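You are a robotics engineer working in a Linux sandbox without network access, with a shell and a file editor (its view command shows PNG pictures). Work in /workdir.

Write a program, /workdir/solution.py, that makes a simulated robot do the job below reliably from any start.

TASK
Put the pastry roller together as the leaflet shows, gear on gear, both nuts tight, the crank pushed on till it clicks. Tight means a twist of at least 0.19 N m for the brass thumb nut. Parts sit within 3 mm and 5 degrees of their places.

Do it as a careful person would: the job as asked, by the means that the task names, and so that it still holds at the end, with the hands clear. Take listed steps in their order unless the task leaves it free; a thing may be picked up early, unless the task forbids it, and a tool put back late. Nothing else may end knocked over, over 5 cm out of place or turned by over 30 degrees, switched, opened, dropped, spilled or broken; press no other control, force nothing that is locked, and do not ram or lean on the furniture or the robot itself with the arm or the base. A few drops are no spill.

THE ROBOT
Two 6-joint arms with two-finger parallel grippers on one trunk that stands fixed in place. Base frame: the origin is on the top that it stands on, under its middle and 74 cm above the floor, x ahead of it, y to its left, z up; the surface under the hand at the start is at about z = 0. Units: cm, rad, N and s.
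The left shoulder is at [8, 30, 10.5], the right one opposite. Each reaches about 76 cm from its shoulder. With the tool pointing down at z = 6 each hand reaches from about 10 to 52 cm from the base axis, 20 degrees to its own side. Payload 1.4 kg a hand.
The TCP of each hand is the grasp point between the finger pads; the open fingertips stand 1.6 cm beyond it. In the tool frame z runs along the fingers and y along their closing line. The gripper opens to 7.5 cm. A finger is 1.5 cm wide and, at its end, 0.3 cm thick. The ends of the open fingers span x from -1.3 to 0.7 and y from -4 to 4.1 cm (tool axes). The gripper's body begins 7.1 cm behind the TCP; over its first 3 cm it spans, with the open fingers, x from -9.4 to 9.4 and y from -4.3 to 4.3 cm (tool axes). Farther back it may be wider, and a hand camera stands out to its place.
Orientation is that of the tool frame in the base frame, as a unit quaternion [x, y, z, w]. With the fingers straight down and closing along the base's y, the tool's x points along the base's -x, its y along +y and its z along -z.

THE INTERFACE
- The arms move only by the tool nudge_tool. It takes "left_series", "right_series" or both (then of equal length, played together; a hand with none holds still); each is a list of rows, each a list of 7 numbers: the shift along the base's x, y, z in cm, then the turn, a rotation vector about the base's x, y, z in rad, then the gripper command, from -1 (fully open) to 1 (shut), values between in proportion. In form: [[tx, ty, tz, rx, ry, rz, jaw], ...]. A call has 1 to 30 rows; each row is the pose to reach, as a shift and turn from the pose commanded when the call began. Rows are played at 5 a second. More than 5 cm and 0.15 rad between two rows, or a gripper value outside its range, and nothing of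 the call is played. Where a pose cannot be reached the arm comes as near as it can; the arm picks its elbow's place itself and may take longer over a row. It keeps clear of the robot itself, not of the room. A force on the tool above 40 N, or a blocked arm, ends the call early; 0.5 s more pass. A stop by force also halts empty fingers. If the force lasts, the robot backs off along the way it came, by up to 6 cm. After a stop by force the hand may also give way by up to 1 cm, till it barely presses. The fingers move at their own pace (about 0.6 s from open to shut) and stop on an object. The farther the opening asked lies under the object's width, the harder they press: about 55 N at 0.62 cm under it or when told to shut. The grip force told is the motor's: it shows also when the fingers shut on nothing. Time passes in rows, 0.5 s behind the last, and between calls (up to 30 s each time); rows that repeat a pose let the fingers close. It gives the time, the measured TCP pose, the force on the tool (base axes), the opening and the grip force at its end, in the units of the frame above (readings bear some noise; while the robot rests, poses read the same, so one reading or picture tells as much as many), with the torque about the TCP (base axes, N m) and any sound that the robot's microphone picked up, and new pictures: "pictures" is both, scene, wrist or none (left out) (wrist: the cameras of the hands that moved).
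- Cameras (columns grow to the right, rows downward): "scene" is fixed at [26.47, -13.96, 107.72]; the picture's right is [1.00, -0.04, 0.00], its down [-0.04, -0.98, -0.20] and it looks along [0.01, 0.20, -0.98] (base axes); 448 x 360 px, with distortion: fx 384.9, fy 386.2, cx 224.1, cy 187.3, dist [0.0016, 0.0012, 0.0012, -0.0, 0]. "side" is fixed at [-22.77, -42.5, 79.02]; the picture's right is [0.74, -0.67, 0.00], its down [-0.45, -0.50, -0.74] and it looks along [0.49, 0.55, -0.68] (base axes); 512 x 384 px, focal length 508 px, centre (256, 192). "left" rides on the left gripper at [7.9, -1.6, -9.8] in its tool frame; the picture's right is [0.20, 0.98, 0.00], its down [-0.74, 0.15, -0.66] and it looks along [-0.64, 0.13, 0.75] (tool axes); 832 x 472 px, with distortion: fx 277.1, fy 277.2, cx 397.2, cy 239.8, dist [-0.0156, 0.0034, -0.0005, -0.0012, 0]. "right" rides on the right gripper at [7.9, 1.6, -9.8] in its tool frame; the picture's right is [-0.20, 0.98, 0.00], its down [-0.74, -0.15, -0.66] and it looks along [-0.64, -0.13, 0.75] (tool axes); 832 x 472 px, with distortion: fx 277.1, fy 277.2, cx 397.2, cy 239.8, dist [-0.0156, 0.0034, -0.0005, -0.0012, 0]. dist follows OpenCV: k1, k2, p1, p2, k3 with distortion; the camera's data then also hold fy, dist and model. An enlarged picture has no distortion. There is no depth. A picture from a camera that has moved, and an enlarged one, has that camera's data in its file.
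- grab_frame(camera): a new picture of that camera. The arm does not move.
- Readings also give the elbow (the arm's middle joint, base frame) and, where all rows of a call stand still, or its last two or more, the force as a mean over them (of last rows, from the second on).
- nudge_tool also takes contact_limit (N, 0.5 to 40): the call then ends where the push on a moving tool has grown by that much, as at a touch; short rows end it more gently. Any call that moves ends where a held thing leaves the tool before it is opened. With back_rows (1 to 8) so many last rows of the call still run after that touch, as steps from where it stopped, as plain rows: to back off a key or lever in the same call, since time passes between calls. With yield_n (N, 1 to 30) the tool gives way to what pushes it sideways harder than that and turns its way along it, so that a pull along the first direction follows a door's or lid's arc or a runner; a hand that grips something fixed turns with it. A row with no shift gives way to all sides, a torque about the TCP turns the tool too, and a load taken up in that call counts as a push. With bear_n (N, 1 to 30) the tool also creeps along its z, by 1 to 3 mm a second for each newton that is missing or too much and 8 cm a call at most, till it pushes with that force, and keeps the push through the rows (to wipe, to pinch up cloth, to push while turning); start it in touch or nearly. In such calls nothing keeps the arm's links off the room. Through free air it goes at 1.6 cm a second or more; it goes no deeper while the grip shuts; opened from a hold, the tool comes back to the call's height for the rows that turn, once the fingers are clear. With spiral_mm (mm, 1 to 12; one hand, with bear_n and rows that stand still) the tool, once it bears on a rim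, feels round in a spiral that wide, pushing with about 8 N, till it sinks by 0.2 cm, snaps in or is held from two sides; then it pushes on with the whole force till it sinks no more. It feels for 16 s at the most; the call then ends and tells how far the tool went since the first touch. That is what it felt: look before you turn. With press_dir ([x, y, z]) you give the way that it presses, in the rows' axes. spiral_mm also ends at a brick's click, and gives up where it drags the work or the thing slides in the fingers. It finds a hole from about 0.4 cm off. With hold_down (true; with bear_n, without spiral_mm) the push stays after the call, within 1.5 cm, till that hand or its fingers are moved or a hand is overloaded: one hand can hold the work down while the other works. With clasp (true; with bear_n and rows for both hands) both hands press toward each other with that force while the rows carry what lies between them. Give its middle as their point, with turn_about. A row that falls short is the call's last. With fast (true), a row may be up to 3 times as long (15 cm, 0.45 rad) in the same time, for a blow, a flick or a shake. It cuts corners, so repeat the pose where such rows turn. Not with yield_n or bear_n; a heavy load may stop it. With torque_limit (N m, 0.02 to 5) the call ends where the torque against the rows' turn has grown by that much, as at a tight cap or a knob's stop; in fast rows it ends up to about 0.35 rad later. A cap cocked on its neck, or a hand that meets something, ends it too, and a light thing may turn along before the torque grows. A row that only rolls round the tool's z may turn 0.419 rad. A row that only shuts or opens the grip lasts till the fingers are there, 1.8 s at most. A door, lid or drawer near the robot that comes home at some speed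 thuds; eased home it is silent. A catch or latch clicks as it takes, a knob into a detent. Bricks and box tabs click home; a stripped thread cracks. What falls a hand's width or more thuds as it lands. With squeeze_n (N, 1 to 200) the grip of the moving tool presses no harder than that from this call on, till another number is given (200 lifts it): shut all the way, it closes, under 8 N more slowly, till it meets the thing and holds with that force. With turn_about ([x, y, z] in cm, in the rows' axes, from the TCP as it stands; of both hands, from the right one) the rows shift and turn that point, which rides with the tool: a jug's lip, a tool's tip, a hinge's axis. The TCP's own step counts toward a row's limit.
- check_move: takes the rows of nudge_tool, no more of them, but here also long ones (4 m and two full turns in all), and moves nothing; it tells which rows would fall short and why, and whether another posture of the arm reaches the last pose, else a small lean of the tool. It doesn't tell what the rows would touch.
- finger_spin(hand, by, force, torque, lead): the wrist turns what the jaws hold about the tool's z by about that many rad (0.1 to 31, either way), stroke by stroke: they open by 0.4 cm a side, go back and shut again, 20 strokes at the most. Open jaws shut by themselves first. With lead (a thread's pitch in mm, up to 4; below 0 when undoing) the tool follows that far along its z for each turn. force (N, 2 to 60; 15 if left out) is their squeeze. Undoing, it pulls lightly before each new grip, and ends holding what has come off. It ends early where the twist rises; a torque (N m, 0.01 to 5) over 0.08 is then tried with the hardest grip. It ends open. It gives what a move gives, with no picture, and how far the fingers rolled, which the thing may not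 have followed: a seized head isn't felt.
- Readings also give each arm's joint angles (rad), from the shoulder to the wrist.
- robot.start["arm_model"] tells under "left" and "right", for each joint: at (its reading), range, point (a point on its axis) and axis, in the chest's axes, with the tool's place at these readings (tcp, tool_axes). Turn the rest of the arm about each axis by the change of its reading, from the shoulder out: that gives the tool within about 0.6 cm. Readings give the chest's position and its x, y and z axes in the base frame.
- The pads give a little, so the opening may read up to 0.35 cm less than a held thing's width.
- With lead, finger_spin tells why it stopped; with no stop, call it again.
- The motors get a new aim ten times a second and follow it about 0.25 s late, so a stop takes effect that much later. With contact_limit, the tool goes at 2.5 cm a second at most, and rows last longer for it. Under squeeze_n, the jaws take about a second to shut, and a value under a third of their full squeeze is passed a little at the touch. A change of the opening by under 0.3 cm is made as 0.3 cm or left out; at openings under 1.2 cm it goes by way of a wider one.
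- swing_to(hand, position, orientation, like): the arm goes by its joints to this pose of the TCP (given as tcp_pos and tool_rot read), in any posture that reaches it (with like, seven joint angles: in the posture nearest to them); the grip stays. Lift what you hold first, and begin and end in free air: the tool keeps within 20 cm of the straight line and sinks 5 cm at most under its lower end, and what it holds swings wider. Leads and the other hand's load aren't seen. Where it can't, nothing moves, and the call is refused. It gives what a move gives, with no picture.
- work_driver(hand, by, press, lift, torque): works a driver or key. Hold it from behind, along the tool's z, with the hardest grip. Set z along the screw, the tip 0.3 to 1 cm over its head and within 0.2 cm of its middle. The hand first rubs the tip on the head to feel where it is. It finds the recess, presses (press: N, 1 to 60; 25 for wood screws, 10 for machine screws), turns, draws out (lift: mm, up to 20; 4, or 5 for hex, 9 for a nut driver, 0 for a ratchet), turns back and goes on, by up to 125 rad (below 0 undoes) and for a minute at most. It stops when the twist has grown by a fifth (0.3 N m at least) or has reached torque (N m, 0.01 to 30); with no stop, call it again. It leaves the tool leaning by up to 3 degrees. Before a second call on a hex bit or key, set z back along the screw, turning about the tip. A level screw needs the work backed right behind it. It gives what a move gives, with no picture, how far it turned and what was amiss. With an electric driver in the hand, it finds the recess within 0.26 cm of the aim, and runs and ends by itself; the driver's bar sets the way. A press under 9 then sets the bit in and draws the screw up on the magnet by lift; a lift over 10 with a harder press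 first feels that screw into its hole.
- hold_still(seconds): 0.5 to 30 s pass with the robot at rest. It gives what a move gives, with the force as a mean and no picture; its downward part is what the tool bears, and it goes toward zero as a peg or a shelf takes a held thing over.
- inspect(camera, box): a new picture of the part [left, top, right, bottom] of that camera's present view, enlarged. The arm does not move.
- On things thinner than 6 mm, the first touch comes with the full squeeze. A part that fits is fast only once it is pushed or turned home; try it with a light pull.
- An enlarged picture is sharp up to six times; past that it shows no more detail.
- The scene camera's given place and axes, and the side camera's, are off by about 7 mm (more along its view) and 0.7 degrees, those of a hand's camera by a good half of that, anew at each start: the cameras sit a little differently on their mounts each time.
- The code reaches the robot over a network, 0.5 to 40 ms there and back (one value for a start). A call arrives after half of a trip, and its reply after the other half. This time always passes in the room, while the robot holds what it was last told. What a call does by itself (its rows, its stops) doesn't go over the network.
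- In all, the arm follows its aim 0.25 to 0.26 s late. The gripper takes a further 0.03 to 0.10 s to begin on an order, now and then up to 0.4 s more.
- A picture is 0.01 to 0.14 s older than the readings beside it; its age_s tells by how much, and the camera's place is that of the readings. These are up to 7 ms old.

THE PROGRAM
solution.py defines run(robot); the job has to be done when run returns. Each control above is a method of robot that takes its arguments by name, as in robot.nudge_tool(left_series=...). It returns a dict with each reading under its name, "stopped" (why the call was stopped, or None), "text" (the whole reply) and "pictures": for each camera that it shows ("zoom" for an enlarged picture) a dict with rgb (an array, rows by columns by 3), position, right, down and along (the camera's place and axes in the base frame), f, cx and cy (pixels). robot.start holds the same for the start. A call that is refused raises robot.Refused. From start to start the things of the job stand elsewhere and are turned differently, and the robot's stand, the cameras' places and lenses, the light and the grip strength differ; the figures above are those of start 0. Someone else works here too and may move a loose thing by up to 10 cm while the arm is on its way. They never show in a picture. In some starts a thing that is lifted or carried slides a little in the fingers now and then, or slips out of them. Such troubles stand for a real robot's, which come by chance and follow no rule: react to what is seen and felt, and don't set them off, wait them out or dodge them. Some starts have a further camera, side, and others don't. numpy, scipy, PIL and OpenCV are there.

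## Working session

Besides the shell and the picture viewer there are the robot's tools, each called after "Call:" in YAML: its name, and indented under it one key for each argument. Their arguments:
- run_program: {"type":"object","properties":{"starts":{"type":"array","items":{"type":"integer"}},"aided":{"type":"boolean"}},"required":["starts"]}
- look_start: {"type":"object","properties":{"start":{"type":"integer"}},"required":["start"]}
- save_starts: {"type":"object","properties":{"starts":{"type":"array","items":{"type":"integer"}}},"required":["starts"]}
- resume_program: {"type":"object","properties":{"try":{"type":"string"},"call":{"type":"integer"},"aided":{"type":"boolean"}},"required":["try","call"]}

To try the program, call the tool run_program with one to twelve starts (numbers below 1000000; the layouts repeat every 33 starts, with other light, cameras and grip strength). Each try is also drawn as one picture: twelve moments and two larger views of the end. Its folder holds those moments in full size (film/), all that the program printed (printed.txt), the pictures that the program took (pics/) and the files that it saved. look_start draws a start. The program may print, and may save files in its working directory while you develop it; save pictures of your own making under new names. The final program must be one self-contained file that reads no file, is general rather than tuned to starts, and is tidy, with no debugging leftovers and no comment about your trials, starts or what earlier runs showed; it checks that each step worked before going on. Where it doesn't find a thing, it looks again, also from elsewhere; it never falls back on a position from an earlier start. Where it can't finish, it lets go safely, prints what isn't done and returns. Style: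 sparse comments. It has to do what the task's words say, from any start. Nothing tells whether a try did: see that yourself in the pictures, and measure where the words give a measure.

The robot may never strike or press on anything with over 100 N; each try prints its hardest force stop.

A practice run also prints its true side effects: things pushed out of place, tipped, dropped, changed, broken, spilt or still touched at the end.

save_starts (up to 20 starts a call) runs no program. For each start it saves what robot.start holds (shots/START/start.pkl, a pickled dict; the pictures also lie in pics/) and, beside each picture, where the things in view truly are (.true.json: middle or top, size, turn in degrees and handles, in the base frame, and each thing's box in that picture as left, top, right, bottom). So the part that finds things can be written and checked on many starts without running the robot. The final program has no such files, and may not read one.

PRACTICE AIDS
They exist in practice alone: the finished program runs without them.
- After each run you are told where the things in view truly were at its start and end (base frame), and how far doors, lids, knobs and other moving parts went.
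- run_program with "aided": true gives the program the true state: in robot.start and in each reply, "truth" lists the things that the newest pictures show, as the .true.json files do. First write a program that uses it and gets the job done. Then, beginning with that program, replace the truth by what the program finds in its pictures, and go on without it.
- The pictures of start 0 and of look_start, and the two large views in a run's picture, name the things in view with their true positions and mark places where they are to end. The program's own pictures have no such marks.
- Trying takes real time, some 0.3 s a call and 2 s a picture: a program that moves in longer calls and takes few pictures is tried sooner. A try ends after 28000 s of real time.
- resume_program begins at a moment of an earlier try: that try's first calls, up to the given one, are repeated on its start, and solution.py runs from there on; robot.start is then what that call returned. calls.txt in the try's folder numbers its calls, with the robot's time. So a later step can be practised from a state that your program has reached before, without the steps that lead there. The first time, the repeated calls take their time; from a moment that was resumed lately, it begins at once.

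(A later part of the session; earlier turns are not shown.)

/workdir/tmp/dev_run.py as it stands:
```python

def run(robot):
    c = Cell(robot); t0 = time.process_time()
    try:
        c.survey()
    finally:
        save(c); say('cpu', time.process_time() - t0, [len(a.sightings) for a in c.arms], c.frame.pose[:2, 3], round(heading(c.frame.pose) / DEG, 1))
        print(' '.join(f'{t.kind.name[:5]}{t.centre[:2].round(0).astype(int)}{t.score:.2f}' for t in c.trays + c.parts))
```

View /workdir/tmp/a.png

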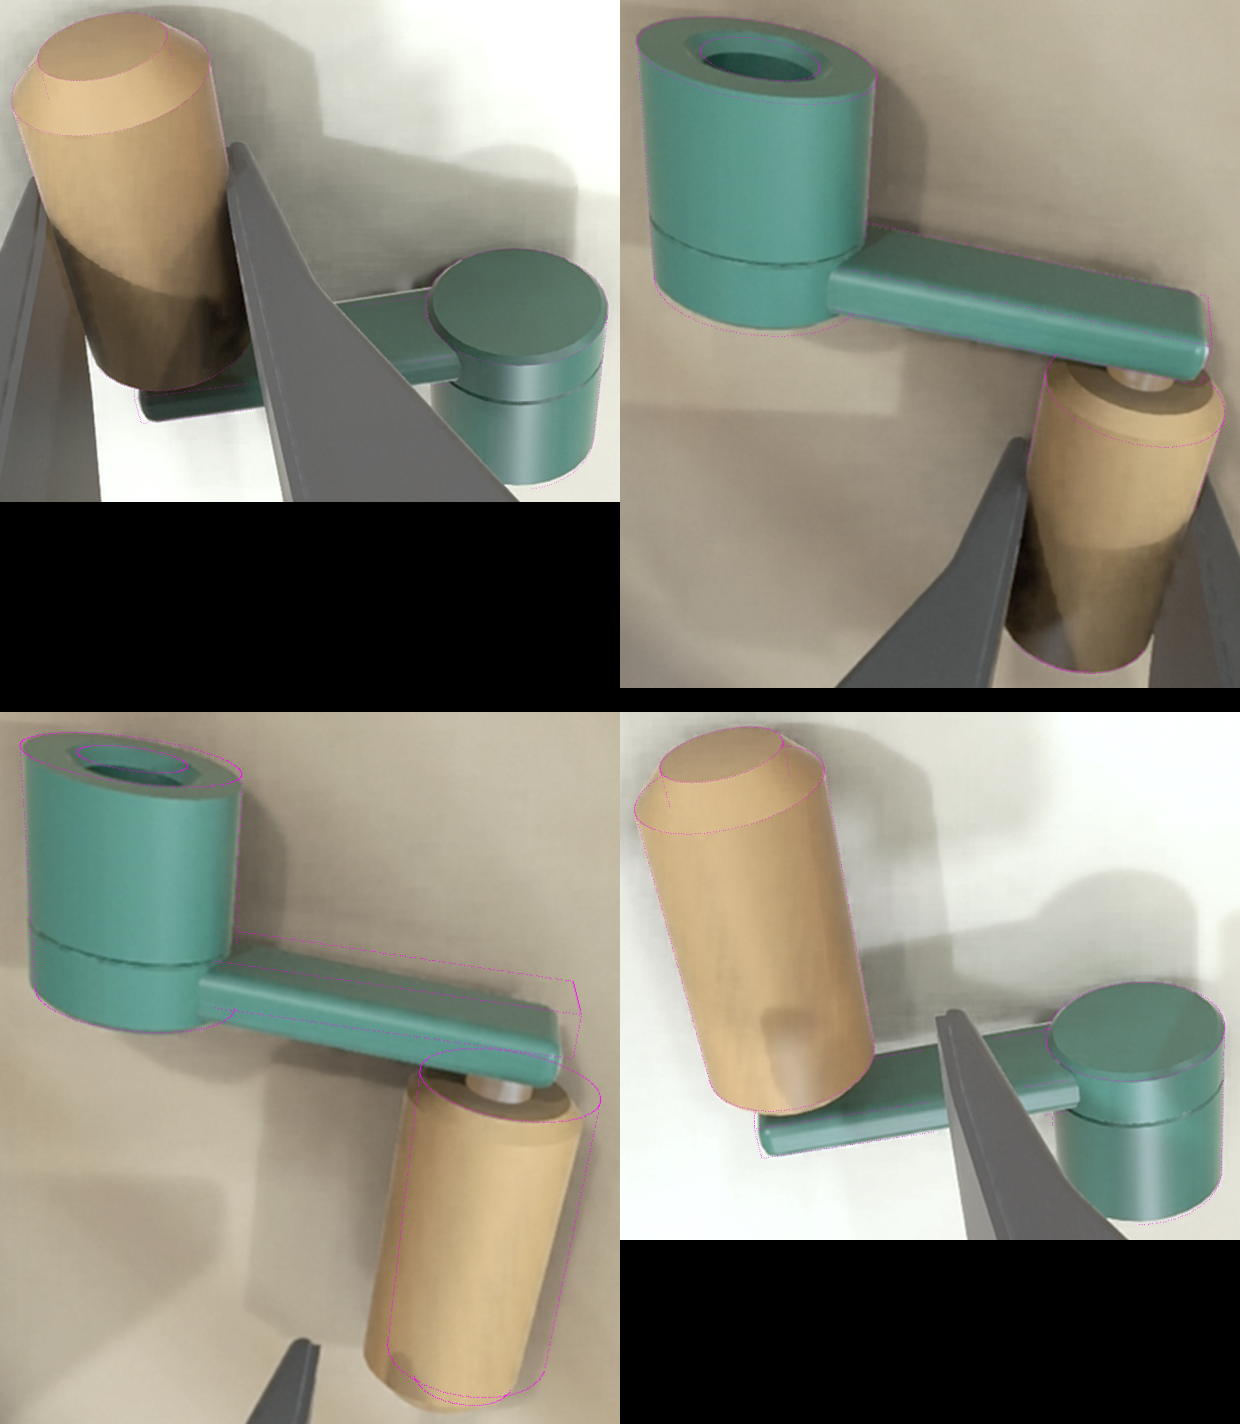

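```bash
cd /workdir && ls && wc -l src/*.py && cat build.sh && cat src/1_geometry.py src/2_model.py
```

```text
__pycache__
build.sh
ex.py
kin.py
m_cal.py
m_cal2.py
m_frame.py
m_frame2.py
m_kp.py
m_parts.py
m_step.py
mont.py
pics
runs
shots
solution.py
src
start0
tmp
vis0.py
  160 src/1_geometry.py
  135 src/2_model.py
  186 src/3_shapes.py
  273 src/4_vision.py
  250 src/5_arm.py
  215 src/6_cell.py
  116 src/7_frame.py
  197 src/8_parts.py
   92 src/9_fasten.py
 1624 total
#!/bin/sh
cd /workdir
if [ "$1" = final ]; then cat src/*.py > solution.py; else cat src/*.py tmp/dev_base.py ${1:-tmp/dev_run.py} > solution.py; fi
python -m py_compile solution.py
"""Assembles the pastry roller. Units: cm, rad, N. Poses are 4x4 matrices."""
import functools
import heapq
import itertools

import cv2
import numpy as np
from scipy.optimize import least_squares
from scipy.spatial import ConvexHull
from scipy.spatial.transform import Rotation

X, Y, Z = AXES = np.eye(3)
DEG = np.pi / 180


class Failed(Exception):
    """A step did not work."""


# ---------------------------------------------------------------- geometry

def rot(vector):
    vector = np.array(vector, float)
    return Rotation.from_rotvec(vector.reshape(-1, 3)).as_matrix().reshape(vector.shape + (3,))


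def rotvec(R):
    return Rotation.from_matrix(R).as_rotvec()


def pose(R=AXES, p=(0, 0, 0)):
    R, p = np.asarray(R), np.asarray(p)
    T = np.zeros(np.broadcast_shapes(R.shape[:-2], p.shape[:-1]) + (4, 4))
    T[..., :3, :3], T[..., :3, 3], T[..., 3, 3] = R, p, 1
    return T


def shift(*p):
    return pose(AXES, p[0] if len(p) == 1 else p)


def turn(axis, angle):
    return pose(rot(np.multiply.outer(angle, axis)))


def flat(x, y, yaw, z=0.0):
    return pose(rot(np.multiply.outer(yaw, Z)), np.stack(np.broadcast_arrays(x, y, z), -1))


def inv(T):
    return np.linalg.inv(T)


def apply(T, points):
    return points @ np.swapaxes(T[..., :3, :3], -1, -2) + T[..., None, :3, 3]


def twist(T):
    return np.concatenate([T[..., :3, 3], rotvec(T[..., :3, :3])], -1)


def untwist(d):
    return pose(rot(d[..., 3:]), d[..., :3])


def heading(T):
    return np.arctan2(T[..., 1, 0], T[..., 0, 0])


def wrap(angle):
    return (angle + np.pi) % (2 * np.pi) - np.pi


def norm(v):
    return np.linalg.norm(v, axis=-1)


def unit(v):
    return v / (norm(v)[..., None] + 1e-12)


def between(A, B, share):
    """Poses on the straight way from A to B."""
    share = np.asarray(share, float)[..., None]
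    R = rot(share * rotvec(B[:3, :3] @ A[:3, :3].T)) @ A[:3, :3]
    return pose(R, A[:3, 3] + share * (B[:3, 3] - A[:3, 3]))


def shortest_way(nodes, free):
    """The shortest way from node 0 to node 1 by up to two others whose legs are all free."""
    free = functools.cache(free)
    ways = [(0, *via, 1) for n in range(3) for via in itertools.permutations(range(2, len(nodes)), n)]
    ways.sort(key=lambda way: sum(norm(nodes[i] - nodes[j]) + 0.05 for i, j in zip(way, way[1:])))
    for way in ways:
        if free(*way[:2]) and free(*way[-2:]) and free(*way[len(way) // 2 - 1:][:2]):
            return np.array([nodes[i] for i in way])
    raise Failed('there is no free way')


# -------------------------------------------------------------- kinematics

JOINT_AXES = np.array([Z, Y, Y, Y, Z, X])
LINKS = np.array([[0, 0, 0], [2, 0, 10.5], [0, 0, 26.4], [24.5, 0, 6], [7.4, 0, 0], [0, 0, 0]])
FLANGE = pose(np.array([-Z, Y, X]).T, (16.63, 0, -4.4))
LOW = np.array([-2.5, -1.536, -1.536, -1.536, -1.536, -2.059])
HIGH = np.array([2.5, 2.059, 1.483, 1.536, 1.536, 2.059])
STIFFNESS = np.array([8000, 8000, 8000, 1000, 1000, 1000.0])
FRICTION_LAG = np.array([4, 7, 9, 7, 7.5, 8]) * 1e-3
FLEX = np.array([0, 0.8, 1, 5, 14, 7]) * 1e-5
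ERROR_SIZES = np.r_[[0.05] * 6, 0.15, 0.15, 0.3, 0.015, 0.015, 0.001, [0.4] * 3, [0.008] * 3]


def chain(stand, q):
    """The poses of the six joints and of the tool."""
    T, poses = stand, []
    for i in range(6):
        T = T @ pose(rot(q[..., i, None] * JOINT_AXES[i]), LINKS[i])
        poses.append(T)
    return np.stack(poses + [T @ FLANGE], -3)


def forward(stand, q):
    return chain(stand, q)[..., 6, :, :]


def inverse(stand, T):
    """Joint angles for a tool pose; out of reach gives angles beyond the limits."""
    F = inv(stand) @ T @ inv(FLANGE)
    w = F[..., :3, 3]
    yaw = np.arctan2(w[..., 1], w[..., 0])
    M = rot(-yaw[..., None] * Z) @ F[..., :3, :3]
    pitch = np.arctan2(-M[..., 2, 0], M[..., 0, 0])
    pitch = wrap(pitch - 1) + 1
    r = norm(w[..., :2]) - LINKS[1, 0] - LINKS[4, 0] * np.cos(pitch)
    z = w[..., 2] - LINKS[1, 2] + LINKS[4, 0] * np.sin(pitch)
    upper, fore = norm(LINKS[2]), norm(LINKS[3])
    bend = np.arccos(np.clip((r * r + z * z - upper ** 2 - fore ** 2) / (2 * upper * fore), -1, 1))
    shoulder = np.arctan2(r, z) - np.arctan2(fore * np.sin(bend), upper + fore * np.cos(bend))
    elbow = np.where(bend > 0, bend - np.arctan2(LINKS[3, 0], LINKS[3, 2]), -3)
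    return np.stack([yaw, shoulder, elbow, pitch - shoulder - elbow, np.arcsin(np.clip(M[..., 1, 0], -1, 1)),
                     np.arctan2(-M[..., 1, 2], M[..., 1, 1])], -1)


def jacobian(links, point):
    axes = np.einsum('...jab,jb->...ja', links[..., :6, :3, :3], JOINT_AXES)
    arms = point[..., None, :] - links[..., :6, :3, 3]
    return np.swapaxes(np.concatenate([np.cross(axes, arms), axes], -1), -1, -2)


def gravity_torque(links):
    torque = 0
    for link, point, weight in ((1, LINKS[2], 12), (2, LINKS[3], 10), (6, (-3.5, 0, -11), 10)):
        centre = apply(links[..., link, :, :], np.array([point]))[..., 0, :]
        torque = torque - weight * jacobian(links, centre)[..., 2, :] * (np.arange(6) <= link)
    return torque


def leeway(q):
    """How far the joints are from their nearest limit."""
    return np.minimum(q - LOW, HIGH - q).min(-1)


# ------------------------------------------------------------------ shapes

class Model:
    """A union of convex solids with sampled edges and surface, for seeing and for keeping clear."""

    def __init__(self, spacing, colour=None, halo=0.05, contour=False):
        self.spacing, self.colour, self.halo, self.contour = spacing, colour, halo, contour
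        self.solids, self.corners, self.edges, self.skin, self.colours = [], [], [], [], []

    def _line(self, a, b, n1, n2, radius=0.0):
        n = int(norm(b - a) / self.spacing + 1.37)
        points = a + (np.arange(n)[:, None] + 0.5) / n * (b - a)
        self.edges.append(np.hstack([points, np.tile(np.r_[unit(b - a), n1, n2, radius], (n, 1))]))

    def _solid(self, corners, colour):
        hull = ConvexHull(corners)
        planes = hull.equations[np.unique(hull.equations.round(4) + 0.0, axis=0, return_index=True)[1]]
        self.solids.append(planes)
        self.corners.append(corners)
        triangles = corners[hull.simplices]
        area = norm(np.cross(triangles[:, 1] - triangles[:, 0], triangles[:, 2] - triangles[:, 0])) / 2
        random = np.random.default_rng(len(self.solids))
        picks = random.choice(len(area), int(area.sum() / (2.5 * self.spacing) ** 2) + 4, p=area / area.sum())
        points = np.einsum('nk,nkd->nd', random.dirichlet(np.ones(3), len(picks)), triangles[picks])
        self.skin.append(np.hstack([points, hull.equations[picks, :3]]))
        self.colours += [colour or self.colour or ''] * len(picks)
        return planes

    def convex(self, corners, colour=None):
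        corners = np.array(corners, float)
        planes = self._solid(corners, colour)
        on = np.abs(corners @ planes[:, :3].T + planes[:, 3]) < 1e-5
        for i, j in itertools.combinations(range(len(planes)), 2):
            ends = corners[on[:, i] & on[:, j]]
            if len(ends) > 1 and planes[i, :3] @ planes[j, :3] < 0.97:
                self._line(ends[0], ends[-1], planes[i, :3], planes[j, :3])
        return self

    def box(self, xs, ys, zs, colour=None):
        return self.convex(list(itertools.product(xs, ys, zs)), colour)

    def ring(self, centre, normal, radius, hole=True):
        n = int(2 * np.pi * radius / self.spacing + 10.37)
        out = spokes(normal, n)
        normal = np.tile(normal, (n, 1))
        self.edges.append(np.c_[centre + radius * out, np.cross(normal, out), normal,
                                normal if hole else out, np.zeros(n)])
        return self

    def rod(self, a, b, radius, colour=None):
        a, b = np.array(a, float), np.array(b, float)
        axis = unit(b - a)
        self._solid(np.vstack([end + radius * spokes(axis, 16) for end in (a, b)]), colour)
        for end, side in ((a, -1), (b, 1)):
            self.ring(end, side * axis, radius, hole=False)
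            self._line(a, b, 0 * axis, 0 * axis, side * radius)
        return self

    def done(self, bevel=0.0):
        self.planes, self.bevel = np.vstack(self.solids), bevel
        self.firsts = np.cumsum([0] + [len(s) for s in self.solids[:-1]])
        edges, skin = np.vstack(self.edges), np.vstack(self.skin)
        point, n1, n2 = edges[:, :3], edges[:, 6:9], edges[:, 9:12]
        keep = np.ones(len(edges), bool)
        for a, b in ((n1, n2), (n2, n1)):
            beyond = unit(b - a * np.sum(a * b, 1, keepdims=True))
            keep &= self.distance(point + 0.03 * beyond - 0.002 * a) > 0
            keep &= self.distance(point + 0.03 * a) > 0
        sharp = np.sum(n1 * n2, 1) < 0.999
        edges[sharp, :3] -= bevel * (n1 + n2)[sharp]
        self.edges = edges[keep | ~sharp | (edges[:, 12] != 0)]
        outside = self.distance(skin[:, :3] + 0.02 * skin[:, 3:]) > 0
        self.skin, self.colours = skin[outside], np.array(self.colours)[outside]
        points = np.vstack([self.edges[self.edges[:, 12] == 0, :3], self.skin[:, :3]])
        self.low, self.high = points.min(0), points.max(0)
        self.centre, self.radius = (self.low + self.high) / 2, norm(self.high - self.low) / 2
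        self.points = points[np.unique(np.round(points / max(0.5, self.spacing)), axis=0, return_index=True)[1]]
        return self

    def distance(self, points):
        heights = points @ self.planes[:, :3].T + self.planes[:, 3]
        return np.maximum.reduceat(heights, self.firsts, -1).min(-1)

    def hides(self, eye, points, grow):
        """Whether the line of sight to each point passes through the model."""
        start = self.planes[:, :3] @ eye + self.planes[:, 3] - grow
        rate = (points - eye) @ self.planes[:, :3].T + 1e-9
        crossing = -start / rate
        enter = np.maximum.reduceat(np.where(rate < 0, crossing, 0), self.firsts, -1)
        leave = np.minimum.reduceat(np.where(rate > 0, crossing, 1), self.firsts, -1)
        return (np.maximum(enter, 0) < np.minimum(leave, 1)).any(-1)


def spokes(axis, n):
    first = unit(np.cross(axis, AXES[np.argmin(np.abs(axis))]))
    return rot(np.outer(np.arange(n) * 2 * np.pi / n, axis)) @ first


def outline(edges, eyes, contour=False):
    """Edge points as seen from each eye, and whether they face it."""
    point, tangent, radius = edges[:, :3], edges[:, 3:6], edges[:, 12:]
    view = eyes[..., None, :] - point
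    across = view - tangent * np.sum(view * tangent, -1, keepdims=True)
    away = norm(across)[..., None] + 1e-6
    lean = np.clip(radius / away, -1, 1)
    point = point + radius / away * (lean * across + np.sqrt(1 - lean ** 2) * np.cross(tangent, across))
    one, other = np.sum(view * edges[:, 6:9], -1) > 0, np.sum(view * edges[:, 9:12], -1) > 0
    return point, (one ^ other if contour else one | other) | (radius[:, 0] != 0)


def depth_into(model, points, most):
    """For each set of points, the least distance to a model, up to most."""
    near = np.all((points > model.low - most) & (points < model.high + most), -1)
    distances = np.full(near.shape, float(most))
    if near.any():
        distances[near] = np.minimum(model.distance(points[near]), most)
    return distances.min(-1)


def clearance(movers, obstacles, most=2.0, floor=True):
    """For each pose of the movers (model, poses), the gap to the obstacles (model, pose) and the table."""
    gaps = np.full(len(movers[0][1]), float(most))
    for model, poses in movers:
        centres = apply(poses, model.centre[None])[:, 0]
        if floor:
            gaps = np.minimum(gaps, (model.points @ poses[:, 2, :3].T + poses[:, 2, 3]).min(0))
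        for other, T in obstacles:
            near = (other.distance(apply(inv(T), centres)) < model.radius + most) & (gaps > -0.3)
            if near.any():
                M = inv(T) @ poses[near]
                gaps[near] = np.minimum.reduce([gaps[near], depth_into(other, apply(M, model.points), most),
                                                depth_into(model, apply(inv(M), other.points), most)])
    return gaps
```

```bash
cd /workdir && cat src/3_shapes.py
```

```text
# The frame's own axes: x toward the crank, y away from the feed table.
CHEEK, SLOT, POST_TOP, STUD_TOP, STUD = 8.5, 2.0, 12.9, 15.35, 4.5
FEET, TRAY_FLOOR = 0.3, 0.4


def frame_model():
    m = Model(0.3, 'green').box((-10.5, 10.5), (-7, 7), (0, 1.2))
    for side in (-1, 1):
        x = side * CHEEK
        m.box((x - 0.8, x + 0.8), (-1.4, 5.4), (1, 5.9))
        m.rod((x, -0.5, 12.5), (x, -0.5, 14.2), 0.29, 'steel').rod((x, STUD, 12.5), (x, STUD, 15.3), 0.28, 'steel')
        for k in (-1, 1):
            m.box((x - 0.8, x + 0.8), (SLOT + 1.3 * k, SLOT + 3.4 * k), (5.8, POST_TOP))
            m.box((5 * side + 0.26 * k, 5 * side + 0.63 * k), (-6.37, -1.63), (1, 2.23))
            m.box((5 * side - 0.63, 5 * side + 0.63), (2 * k - 4, 2.37 * k - 4), (1, 2.23))
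    return m.done(0.04)


def block_model(colour, height, notch):
    m = Model(0.12, colour)
    for xs, y in (((-1.35, -0.86), 1.7), ((-0.87, 0.87), 1.26), ((0.86, 1.35), 1.7)):
        m.box(xs, (-y, y), (0, height - notch))
        for k in (-1, 1) if notch else ():
            m.box(xs, (0.56 * k, y * k), (height - notch - 0.01, height))
    return m.done(0.02)


def roller_model(end):
    m = Model(0.25, 'steel').rod((-6.85, 0, 0), (6.85, 0, 0), 1.8).rod((-7.05, 0, 0), (7.05, 0, 0), 1.6)
    return m.rod((-11.02, 0, 0), (end, 0, 0), 0.49).rod((-11, 0, 0), (-10.2, 0, 0), 1.85, 'black').done()


def crank_model():
    m = Model(0.12, 'green').rod((0, 0, 0), (2.4, 0, 0), 1.1).box((1.7, 2.2), (0, 5), (-0.59, 0.59))
    m.rod((2.8, 4.4, 0), (6.6, 4.4, 0), 1.1, 'wood').rod((2.8, 4.4, 0), (7, 4.4, 0), 0.7, 'wood')
    return m.ring(0 * X, -X, 0.55).done()


def tray_model(length, width):
    m = Model(0.8, 'steel').box((-length, length), (-width, width), (0, TRAY_FLOOR))
    for k in (-1, 1):
        m.box((k * length, k * (length - 0.6)), (-width, width), (0.1, 1.2))
        m.box((-length, length), (k * width, k * (width - 0.6)), (0.1, 1.2))
    return m.done()


@functools.cache
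def fingers_model(opening):
    """Both fingers in the tool's frame."""
    m = Model(0.3, 'black', halo=0.12, contour=True)
    cuts = ((1.6, (-0.73, 0.5), (0, 0.27)), (-1.09, (-3.05, 0.5), (0.065, 0.76)),
            (-4, (-4.9, 0.52), (0.135, 1.95)), (-7.1, (-9.4, 0.6), (0.2, 3.1)))
    for side in (-1, 1):
        faces = [[(x, side * (opening / 2 + y), z) for x in xs for y in ys] for z, xs, ys in cuts]
        for near, far in zip(faces, faces[1:]):
            m.convex(near + far)
    m.done()
    m.edges = m.edges[m.edges[:, 2] > -3.8]
    return m


def camera_model(mount):
    m = Model(0.8).rod((-3, 0, -12), mount[:3, 3] - 1.2 * mount[:3, 2], 0.6)
    return m.convex(apply(mount, np.array(list(itertools.product((-1.4, 1.4), (-1.4, 1.4), (-2.7, 0)))))).done()


PALM = Model(0.8, halo=0.4).box((-9.4, 1), (-4.3, 4.3), (-8.8, -7.1)).box((-9.2, -6), (-2, 2), (-11.2, -8))
PALM.rod((-4.4, 0, -8), (-4.4, 0, -20), 3.3).done()
FRAME = frame_model()
BEARING = block_model('brass', 1.8, 1.12)
SPACER = block_model('black', 3.8, 1.1)
PRESSURE = block_model('red', 1.44, 0)
CAP = Model(0.12, 'green').box((-0.9, 0.9), (-3.5, 3.5), (0, 1.1))
CAP.ring(2.5 * Y + 1.1 * Z, Z, 0.37).ring(-2.5 * Y + 1.1 * Z, Z, 0.37).done(0.01)
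NUT = Model(0.1, 'brass').rod((0, 0, 0.5), (0, 0, 1.6), 1.235).rod((0, 0, 0), (0, 0, 0.6), 0.7)
NUT.ring(1.6 * Z, Z, 0.33).done()
LONG_ROLLER, SHORT_ROLLER = roller_model(12.4), roller_model(10.0)
AXLE_END = Model(0.1).rod((10.4, 0, 0), (12.4, 0, 0), 0.49).done()
FEED_TABLE = Model(0.2).box((-6, 6), (-2.1, 2.1), (6.5, 7.5), 'steel')
FEED_TABLE.box((-5.2, -4.8), (-1.93, 1.93), (0, 6.6)).box((4.8, 5.2), (-1.93, 1.93), (0, 6.6)).done(0.01)
CRANK = crank_model()
ARM_LINKS = {0: Model(1.5).rod((0, 0, 0), (0, 0, 14), 5).done(),
             1: Model(1.5).rod((0, 0, 0), (0, 0, 29), 4.2).done(),
             2: Model(1.5).rod((1, 0, 6), (26.5, 0, 6), 3.8).rod((0, 0, -2), (3, 0, 8), 5).done(),
             3: Model(1.2).rod((7.4, 0, -3.4), (7.4, 0, 6.5), 3.3).rod((0, 0, 0), (7.4, 0, 3), 3.6).done()}
TRUNK = Model(1.5).rod((0.5, 0, 0), (0.5, 0, 6), 4.8).rod((0.5, 0, 6), (-20, 0, 60), 2.5)
TRUNK.box((2.3, 9.7), (20, 40), (0, 2)).box((2.3, 9.7), (-40, -20), (0, 2)).done()
FAR_SIDE = Model(3).convex([(x, y, z) for x, z in ((50, 0), (70, 0), (68, 28)) for y in (-70, 70)]).done()
UNSEEN = Model(3).box((17, 70), (-70, 70), (0, 16)).box((47, 70), (-70, 70), (0, 26)).done()


def turns(axis, degrees):
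    return turn(axis, np.array(degrees) * DEG)


def grips(yaws, spot, leans=range(-30, 31, 10)):
    """Tool poses from above. spot: where the fingertips pinch, toward the camera and up."""
    return np.array([turn(Z, yaw * DEG) @ shift(-spot[0], 0, spot[1]) @ turn(Y, np.pi + lean * DEG) @ shift(0, 0, -1)
                     for yaw in yaws for lean in leans])


class Kind:
    """A sort of thing. anchor: a point of a telling colour; rests: how it can lie; period: of its turn about z."""

    def __init__(self, name, model, colour, anchor, step, period, rests, least=0.5):
        self.name, self.model, self.colour, self.anchor, self.step = name, model, colour, anchor, step
        self.period, self.rests, self.least = period, rests, least

    def handled(self, width, grips, twins, weight=0.3):
        """width: between the fingers; twins: turns that leave it as good in its seat."""
        self.width, self.grips, self.twins, self.weight = width, grips, twins, weight
        return self

    def apart(self, A, B):
        """About how far the surface moves from one pose to the other, symmetry aside."""
        M = inv(A) @ B
        swing = abs((heading(M) + self.period / 2) % self.period - self.period / 2) if self.period else 0
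        return norm(apply(M, self.model.centre[None])[0] - self.model.centre) + self.model.radius * (
            swing + norm(M[:3, 2] - Z))


class Thing:
    def __init__(self, kind, T, score=0.0):
        self.kind, self.model, self.pose, self.score, self.seat = kind, kind.model, T, score, None

    @property
    def centre(self):
        return apply(self.pose, self.model.centre[None])[0]

    @property
    def points(self):
        return apply(self.pose, self.model.points)

    def covers(self, spots, margin=0.3):
        """Whether spots lie within its footprint."""
        sides = ConvexHull(self.points[:, :2]).equations
        return (spots[..., :2] @ sides[:, :2].T + sides[:, 2]).max(-1) < margin


ON_TABLE, UPRIGHT, ROLLED = [shift(0, 0, 0)], [shift(0, 0, TRAY_FLOOR)], [shift(0, 0, 2.25)]
HALF_TURNS, ROLLS = turns(Z, (0, 180)), turns(X, range(-30, 31, 10))
ROLLER_GRIPS = np.vstack([grips((0, 180), (ahead, -0.4), range(-20, 21, 10)) for ahead in (0, 2.8)])
KINDS = {kind.name: kind for kind in (
    Kind('frame', FRAME, 'green', (0, 0, 1.2), 1.2, 2 * np.pi, [shift(0, 0, FEET)]),
    Kind('narrow tray', tray_model(15, 11), 'steel', (0, 0, 0.4), 1.5, np.pi, ON_TABLE),
    Kind('wide tray', tray_model(15, 14), 'steel', (0, 0, 0.4), 1.5, np.pi, ON_TABLE),
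    Kind('feed table', FEED_TABLE, 'steel', (0, 0, 7.5), 0.8, np.pi, UPRIGHT, 0.6).handled(
        4.2, np.vstack([grips((0, 180), (ahead, 6.3)) for ahead in (0, 2.5)]), HALF_TURNS, 1),
    Kind('bearing', BEARING, 'brass', (0, 0.9, 1.8), 0.4, np.pi, UPRIGHT, 0.45).handled(
        2.7, grips((90, 270), (0.75, 1.1)), HALF_TURNS),
    Kind('long roller', LONG_ROLLER, 'black', (-10.6, 0, 0.8), 0.5, 2 * np.pi, ROLLED, 0.6).handled(
        3.6, ROLLER_GRIPS, ROLLS, 3),
    Kind('spacer', SPACER, 'black', (0, 0, 2.9), 0.4, np.pi, UPRIGHT).handled(
        2.7, grips((90, 270), (0.3, 2.3)), HALF_TURNS),
    Kind('short roller', SHORT_ROLLER, 'black', (-10.6, 0, 0.8), 0.5, 2 * np.pi, ROLLED, 0.6).handled(
        3.6, ROLLER_GRIPS, ROLLS, 3),
    Kind('pressure block', PRESSURE, 'red', (0, 0, 1.4), 0.4, np.pi, UPRIGHT).handled(
        2.7, grips((90, 270), (0.2, 1.25)), HALF_TURNS),
    Kind('cap', CAP, 'green', (0, 0, 1.1), 0.4, np.pi, UPRIGHT, 0.65).handled(
        1.8, grips((90, 270), (0.2, 0.95)), HALF_TURNS),
    Kind('nut', NUT, 'brass', (0.7, 0, 1.6), 0.3, 0, UPRIGHT, 0.75).handled(
        2.56, grips(range(0, 360, 30), (0.1, 0.9), [-14]), turns(Z, range(0, 360, 15))),
    Kind('crank', CRANK, 'green', (1.2, 0, 0.5), 0.4, 2 * np.pi,
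         [shift(0, 0, 1.5), shift(0, 0, 1.5) @ turn(X, np.pi)]).handled(
        2.2, shift(4.7, 4.4, 0) @ turns(X, (0, 180))[:, None] @ grips((0, 180), (0, 0)), turns(X, range(0, 360, 15))))}
KINDS['crank'].grips = KINDS['crank'].grips.reshape(-1, 4, 4)


class Seat:
    """A part's place in the frame's axes. It enters depth cm out, and the fingers fit in as far as release cm out."""

    def __init__(self, name, place, depth, release=0.0, out=Z):
        self.kind, self.pose, self.depth, self.release, self.out = KINDS[name], shift(place), depth, release, out


def pair(name, y, z, entry, release=0.0):
    return [Seat(name, (side * CHEEK, y, z), entry - z, release) for side in (-1, 1)]


SEATS = [Seat('feed table', (0, -4, 1.2), 1.03), *pair('bearing', SLOT, 5.9, POST_TOP, 1.1),
         Seat('long roller', (0, SLOT, 7.07), POST_TOP + 0.5 - 7.07), *pair('spacer', SLOT, 7.7, POST_TOP),
         Seat('short roller', (0, SLOT, 10.9), POST_TOP + 0.5 - 10.9), *pair('pressure block', SLOT, 11.5, POST_TOP, 0.8),
         *pair('cap', SLOT, 12.94, STUD_TOP), *pair('nut', STUD, 14.04, STUD_TOP, 0.55),
         Seat('crank', (10.8, SLOT, 7.07), 1.6, out=X)]
```

```bash
cd /workdir && cat src/4_vision.py
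```

```text
# ------------------------------------------------------------------ vision

COLOURS = {
    'green': lambda r, g, b: (g - r - 0.12) / 0.12,
    'red': lambda r, g, b: (r - g - 0.3) / 0.15,
    'brass': lambda r, g, b: np.maximum((g - b - 0.26) / 0.15, np.minimum((g - 5.3) / 0.15, 0.7)),
    'wood': lambda r, g, b: (r - b - 0.22) / 0.12,
    'black': lambda r, g, b: (4.65 - np.maximum(r, g)) / 0.25,
    'steel': lambda r, g, b: np.minimum((0.24 - np.abs(r - b)) / 0.1, (0.22 - np.abs(r - g)) / 0.1),
}


class Picture:
    """An undistorted picture with its camera. hand and blockers: (model, pose) pairs that hide things."""

    def __init__(self, data, camera=None, hand=(), white=(1, 1, 1)):
        self.rgb = (data['rgb'] * (np.mean(white) / np.array(white))).astype(np.float32)
        self.f = np.array([data['f'], data.get('fy', data['f'])])
        self.c = np.array([data['cx'], data['cy']])
        if data.get('dist') is not None:
            K = np.array([[self.f[0], 0, self.c[0] - 0.5], [0, self.f[1], self.c[1] - 0.5], Z])
            maps = cv2.initUndistortRectifyMap(K, np.array(data['dist'], float), None, K,
                                               self.rgb.shape[1::-1], cv2.CV_32FC1)
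            self.rgb = cv2.remap(self.rgb, *maps, cv2.INTER_CUBIC, borderMode=cv2.BORDER_REPLICATE).clip(0)
        if camera is None:
            u, _, v = np.linalg.svd(np.array([data['right'], data['down'], data['along']]).T)
            camera = pose(u @ v, data['position'])
        self.camera, self.hand, self.blockers = camera, list(hand), []
        self.size = np.array(self.rgb.shape[1::-1])
        self.cache = {}

    def project(self, points):
        """Pixels of points given in the camera's frame."""
        return self.f * points[..., :2] / np.maximum(points[..., 2:], 1) + self.c

    def inside(self, pixels, border=3):
        return np.all((pixels > border) & (pixels < self.size - border), -1)

    def scale(self, point):
        """Pixels per cm at a point."""
        return self.f[0] / max(4, apply(inv(self.camera), point[None])[0, 2])

    def layer(self, kind, level):
        """A map of the picture, shrunk by 2 ** level."""
        if (kind, level) not in self.cache:
            if kind == 'rgb':
                size = np.round(self.size / 2 ** level).astype(int)
                image = cv2.GaussianBlur(cv2.resize(self.rgb, size, interpolation=cv2.INTER_AREA), (0, 0), 0.7)
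            elif kind == 'edges':
                image = np.log(self.layer('rgb', level) + 25)
                slope = cv2.Sobel(image, -1, 1, 0) / 4 + 1j * cv2.Sobel(image, -1, 0, 1) / 4
                doubled = np.sum(slope ** 2, -1)
                doubled /= np.abs(doubled) + 0.08 ** 2
                image = cv2.GaussianBlur(np.dstack([doubled.real, doubled.imag]).astype(np.float32), (0, 0), 0.9)
            elif kind == 'open':
                image = np.ones(self.layer('rgb', level).shape[:2], np.float32)
                for model, T in self.hand:
                    for corners in model.corners[:6 if model.contour else 1]:
                        pixels = self.project(apply(inv(self.camera) @ T, corners)) / 2 ** level
                        cv2.fillConvexPoly(image, cv2.convexHull(pixels.astype(np.int32)), 0)
                image = cv2.erode(image, np.ones((3, 3)))
            else:
                image = COLOURS[kind](*np.moveaxis(np.log(self.layer('rgb', level) + 10), -1, 0)).clip(0, 1)
            self.cache[kind, level] = image
        return self.cache[kind, level]

    def sample(self, kind, level, pixels):
        image = self.layer(kind, level)
        at = (pixels * (np.array(image.shape[1::-1]) / self.size) - 0.5).astype(np.float32)
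        values = cv2.remap(image, at.reshape(len(at), -1, 2), None, cv2.INTER_LINEAR,
                           borderMode=cv2.BORDER_REPLICATE)
        return values.reshape(pixels.shape[:-1] + image.shape[2:])

    def hidden(self, points):
        """Whether a blocker stands before points of the base frame."""
        hidden, eye = np.zeros(len(points), bool), self.camera[:3, 3]
        for model, T in self.hand + self.blockers:
            own = apply(inv(T), np.vstack([eye, points]))
            rays = own[1:] - own[0]
            along = np.clip(rays @ (model.centre - own[0]) / np.sum(rays ** 2, 1), 0, 1)
            near = ~hidden & (norm(own[0] + along[:, None] * rays - model.centre) < model.radius + 0.2)
            if near.any():
                hidden[near] = model.hides(own[0], own[1:][near], model.halo)
        return hidden

    def visible(self, model, T):
        """The edge points of a model that can be seen, with their tangents, in its own frame."""
        eye = (inv(T) @ self.camera)[:3, 3]
        points, seen = outline(model.edges, eye, model.contour)
        local = apply(inv(self.camera) @ T, points)
        seen &= self.inside(self.project(local)) & (local[:, 2] > 2)
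        seen[seen] = ~model.hides(eye, points[seen], -0.02 - model.bevel)
        seen[seen] = ~self.hidden(apply(T, points[seen]))
        return points[seen], model.edges[seen, 3:6]

    def normals(self, M, points, tangents):
        """Pixels and picture normals of edge points; M takes them to the camera's frame."""
        pixels = self.project(apply(M, points))
        along = unit(self.project(apply(M, points + 0.01 * tangents)) - pixels)
        return pixels, np.stack([-along[..., 1], along[..., 0]], -1)

    def nearest_edges(self, pixels, normals, reach):
        """How far along each normal the likeliest edge lies, in pixels, and how clear it is."""
        level = int(np.clip(np.log2(reach / 3.5), 0, 4))
        step = 2.0 ** level
        offsets = np.arange(-np.ceil(reach / step) - 2, np.ceil(reach / step) + 2.1, 0.5) * step
        sideways = np.array([-1.5, 0, 1.5])[:, None] * step * (normals[:, None, ::-1] * [1, -1])
        profile = self.sample('rgb', level, (pixels[:, None] + offsets[:, None] * normals[:, None])[:, :, None]
                              + sideways[:, None]).mean(2)
        slope = norm(profile[:, 4:] - profile[:, :-4])
        contrast = (slope / (profile[:, 2:-2].mean(-1) + 25))[:, 1:-1]
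        before, here, after, offsets = slope[:, :-2], slope[:, 1:-1], slope[:, 2:], offsets[3:-3]
        merit = ((here >= before) & (here > after)) * np.sqrt(contrast.clip(0, 0.5)) * np.exp(-(offsets / reach) ** 2)
        best = np.arange(len(pixels)), merit.argmax(1)
        fine = (before - after)[best] / np.minimum((before - 2 * here + after)[best], -1e-6)
        clear = np.clip((contrast[best] - 0.04) / 0.15, 0, 1) * (merit[best] > 0)
        return offsets[best[1]] + 0.25 * step * fine, clear


def edge_equations(picture, model, T, reach):
    """Linear equations for a step of the pose that brings its edges onto the picture's."""
    points, tangents = picture.visible(model, T)
    if len(points) < 8:
        return None
    M = inv(picture.camera) @ T
    pixels, normals = picture.normals(M, points, tangents)
    local = apply(M, points)
    scale = picture.f[0] / np.median(local[:, 2])
    reach = max(2.0, reach * scale)
    misses, clear = picture.nearest_edges(pixels, normals, reach)
    pull = np.c_[normals, -np.sum(normals * local[:, :2], 1) / local[:, 2]] * picture.f[0] / local[:, 2:] @ M[:3, :3]
    noise = np.hypot(max(0.35, reach / 8), 0.008 * scale)
    return np.c_[pull, np.cross(points, pull)] / noise, misses / noise, clear * min(1, 40 / len(points))


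def fit(pictures, model, T, spread, reach, prior=None):
    """Pulls a model onto the edges of pictures. spread is the covariance about the prior pose.

    Returns the pose, what the pictures told of it (an information matrix) and the share of edges found."""
    prior, belief = T if prior is None else prior, np.linalg.inv(spread)
    finest = 2 / max(p.scale(apply(T, model.centre[None])[0]) for p in pictures)
    told, found = np.zeros((6, 6)), 0.0
    for reach in np.geomspace(max(reach, finest), finest, 3 + int(2.2 * np.log2(max(1, reach / finest)))):
        rows = [e for e in (edge_equations(p, model, T, reach) for p in pictures) if e]
        if not rows:
            return T, told * 0, 0.0
        J, misses, clear = map(np.concatenate, zip(*rows))
        off, step = twist(inv(prior) @ T), np.zeros(6)
        for width in (6, 4, 3, 2, 2, 2):
            weights = clear / (1 + ((misses - J @ step) / width) ** 2) ** 2
            told = J.T * weights @ J
            step = np.linalg.solve(told + belief, J.T * weights @ misses - belief @ off)
        T = T @ untwist(step)
        found = weights.sum() / sum(min(40, len(r[1])) for r in rows)
    return T, told, found


def spread_of(shifts, turns, centre=(0, 0, 0), axes=AXES):
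    """Covariance of a pose from standard deviations along and about given axes through a centre."""
    A = np.kron(np.eye(2), axes)
    A[:3, 3:] = np.cross(centre, axes.T).T
    return A @ np.diag(np.r_[np.ones(3) * shifts, np.ones(3) * turns] ** 2) @ A.T


def weight_of(told, shifts, turns):
    """Scales a pose's error to units of its noise: that of the fit, and some more."""
    return np.linalg.cholesky(inv(inv(told + 0.1 * np.eye(6)) + spread_of(shifts, turns))).T


def thinned(array, most):
    return array[np.linspace(0, len(array) - 1, min(most, len(array))).astype(int)]


def evidence(picture, model, poses, blur, samples=160):
    """For each pose: how well edges and colours agree, and the share of the model that is in view."""
    edges, skin, colours = (thinned(a, n) for a, n in ((model.edges, samples), (model.skin, samples // 2),
                                                       (model.colours, samples // 2)))
    seen = inv(picture.camera) @ poses
    centres = apply(seen, model.centre[None])[:, 0]
    near = picture.inside(picture.project(centres), -model.radius * picture.f[0] / norm(centres)[:, None])
    near, results = np.flatnonzero(near & (centres[:, 2] > 3)), np.zeros((3, len(poses)))
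    if not len(near):
        return results
    level = int(np.clip(np.log2(blur * picture.f[0] / np.median(centres[near, 2])), 0, 4))
    for picks in np.array_split(near, len(near) // 2000 + 1):
        M = seen[picks]
        eyes = inv(M)[:, :3, 3]
        points, facing = outline(edges, eyes, model.contour)
        pixels, n = picture.normals(M, points, edges[:, 3:6])
        weights = facing * picture.inside(pixels) * picture.sample('open', 1, pixels)
        field = picture.sample('edges', level, pixels)
        agree = field[..., 0] * (n[..., 0] ** 2 - n[..., 1] ** 2) + field[..., 1] * 2 * n[..., 0] * n[..., 1]
        edge = np.sum(agree * weights, 1) / np.maximum(weights.sum(1), 0.6 * facing.sum(1) + 1)
        in_view = weights.sum(1) / (facing.sum(1) + 1e-6)
        pixels = picture.project(apply(M, skin[:, :3]))
        facing = (np.sum((eyes[:, None] - skin[:, :3]) * skin[:, 3:], -1) > 0) & (colours != '')
        weights, shade = facing * picture.inside(pixels) * picture.sample('open', 1, pixels), 0
        for colour in set(colours) - {''}:
            shade = shade + np.sum((picture.sample(colour, level, pixels) * weights)[:, colours == colour], 1)
        results[:, picks] = edge, shade / np.maximum(weights.sum(1), 0.6 * facing.sum(1) + 1), in_view
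    return results


def merit(pictures, model, poses, blur, samples=160):
    edge, shade, in_view = np.moveaxis([evidence(p, model, poses, blur, samples) for p in pictures], 1, 0)
    sharpness = np.array([1 / norm(poses[:, :3, 3] - p.camera[:3, 3]) for p in pictures])
    return np.average(edge + 0.4 * shade, 0, (in_view * sharpness) ** 2 + 1e-12)


def capture(pictures, model, T, spread, blur, tries=600):
    """Random search about a pose, narrowing on what looks best."""
    random, mean, belief = np.random.default_rng(0), np.zeros(6), np.linalg.inv(spread)
    for share in (1, 0.8, 0.6, 0.45, 0.35):
        steps = mean + random.normal(size=(tries, 6)) @ np.linalg.cholesky(spread).T
        steps[0] = mean
        merits = merit(pictures, model, T @ untwist(steps), blur * share)
        best = steps[np.argsort(0.002 * np.sum(steps @ belief * steps, 1) - merits)[:tries // 25]]
        mean, spread = best[0], np.cov(best.T) * 0.7 + spread * 0.08
    return T @ untwist(mean)


def grid(xs, ys, step):
    return np.array(list(itertools.product(np.arange(*xs, step), np.arange(*ys, step))))


def search(pictures, kind, region, most, taken=(), rests=None):
    """The likeliest distinct poses of a kind of thing lying in a region, beside the things taken; best first."""
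    spots, poses = grid(*region, kind.step), []
    for thing in taken:
        spots = spots[~thing.covers(spots)]
    for rest in rests or kind.rests:
        anchor = apply(rest, np.array([kind.anchor]))[0]
        points = np.c_[spots, np.full(len(spots), anchor[2])]
        shade, seen = 0, 0.2
        for picture in pictures:
            local = apply(inv(picture.camera), points)
            pixels = picture.project(local)[:, None]
            weight = (picture.inside(pixels) * picture.sample('open', 1, pixels))[:, 0] * (local[:, 2] > 3)
            shade, seen = shade + weight * picture.sample(kind.colour, 0, pixels)[:, 0], seen + weight
        picks = [i for i in np.argsort(-shade / seen)[:2000] if shade[i] > 0.15 * seen[i]]
        yaws = np.linspace(0, kind.period, int(kind.period * kind.model.radius / kind.step / 1.3) + 1, endpoint=False)
        poses += [flat(*spots[picks].T, np.full(len(picks), yaw)) @ shift(-anchor[0], -anchor[1], 0) @ rest
                  for yaw in yaws if picks]
    if not poses:
        return []
    poses, best = np.vstack(poses), []
    for samples, blur, keep in ((40, 0.9, 1500), (160, 0.6, 300)):
        poses = poses[np.argsort(-merit(pictures, kind.model, poses, blur * kind.step, samples))[:keep]]
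    for T in poses:
        if len(best) < most and all(kind.apart(T, other) > 2.5 * kind.step for other in best):
            best.append(T)
    return best


def lying(T, shifts, yaw, height=0.25, tilt=0.7 * DEG):
    """The covariance of a thing that lies on a level top."""
    return spread_of((shifts, shifts, height), (tilt, tilt, yaw), axes=T[:3, :3].T)


def locate(pictures, kind, region, most, taken=(), rests=None, blur=0.3):
    """Things of a kind in a region, each with a score, best first."""
    found = []
    for T in search(pictures, kind, region, most, taken, rests):
        spread = lying(T, kind.step, 1.5 * kind.step / kind.model.radius, 0.15, 0.3 * DEG)
        T = fit(pictures, kind.model, capture(pictures, kind.model, T, spread, 2 * blur, 200), spread, blur)[0]
        found.append(Thing(kind, T, merit(pictures, kind.model, T[None], blur, 300)[0]))
    return sorted(found, key=lambda thing: -thing.score)


def around(points, margin):
    return np.c_[points.min(0) - margin, points.max(0) + margin][:2]
```

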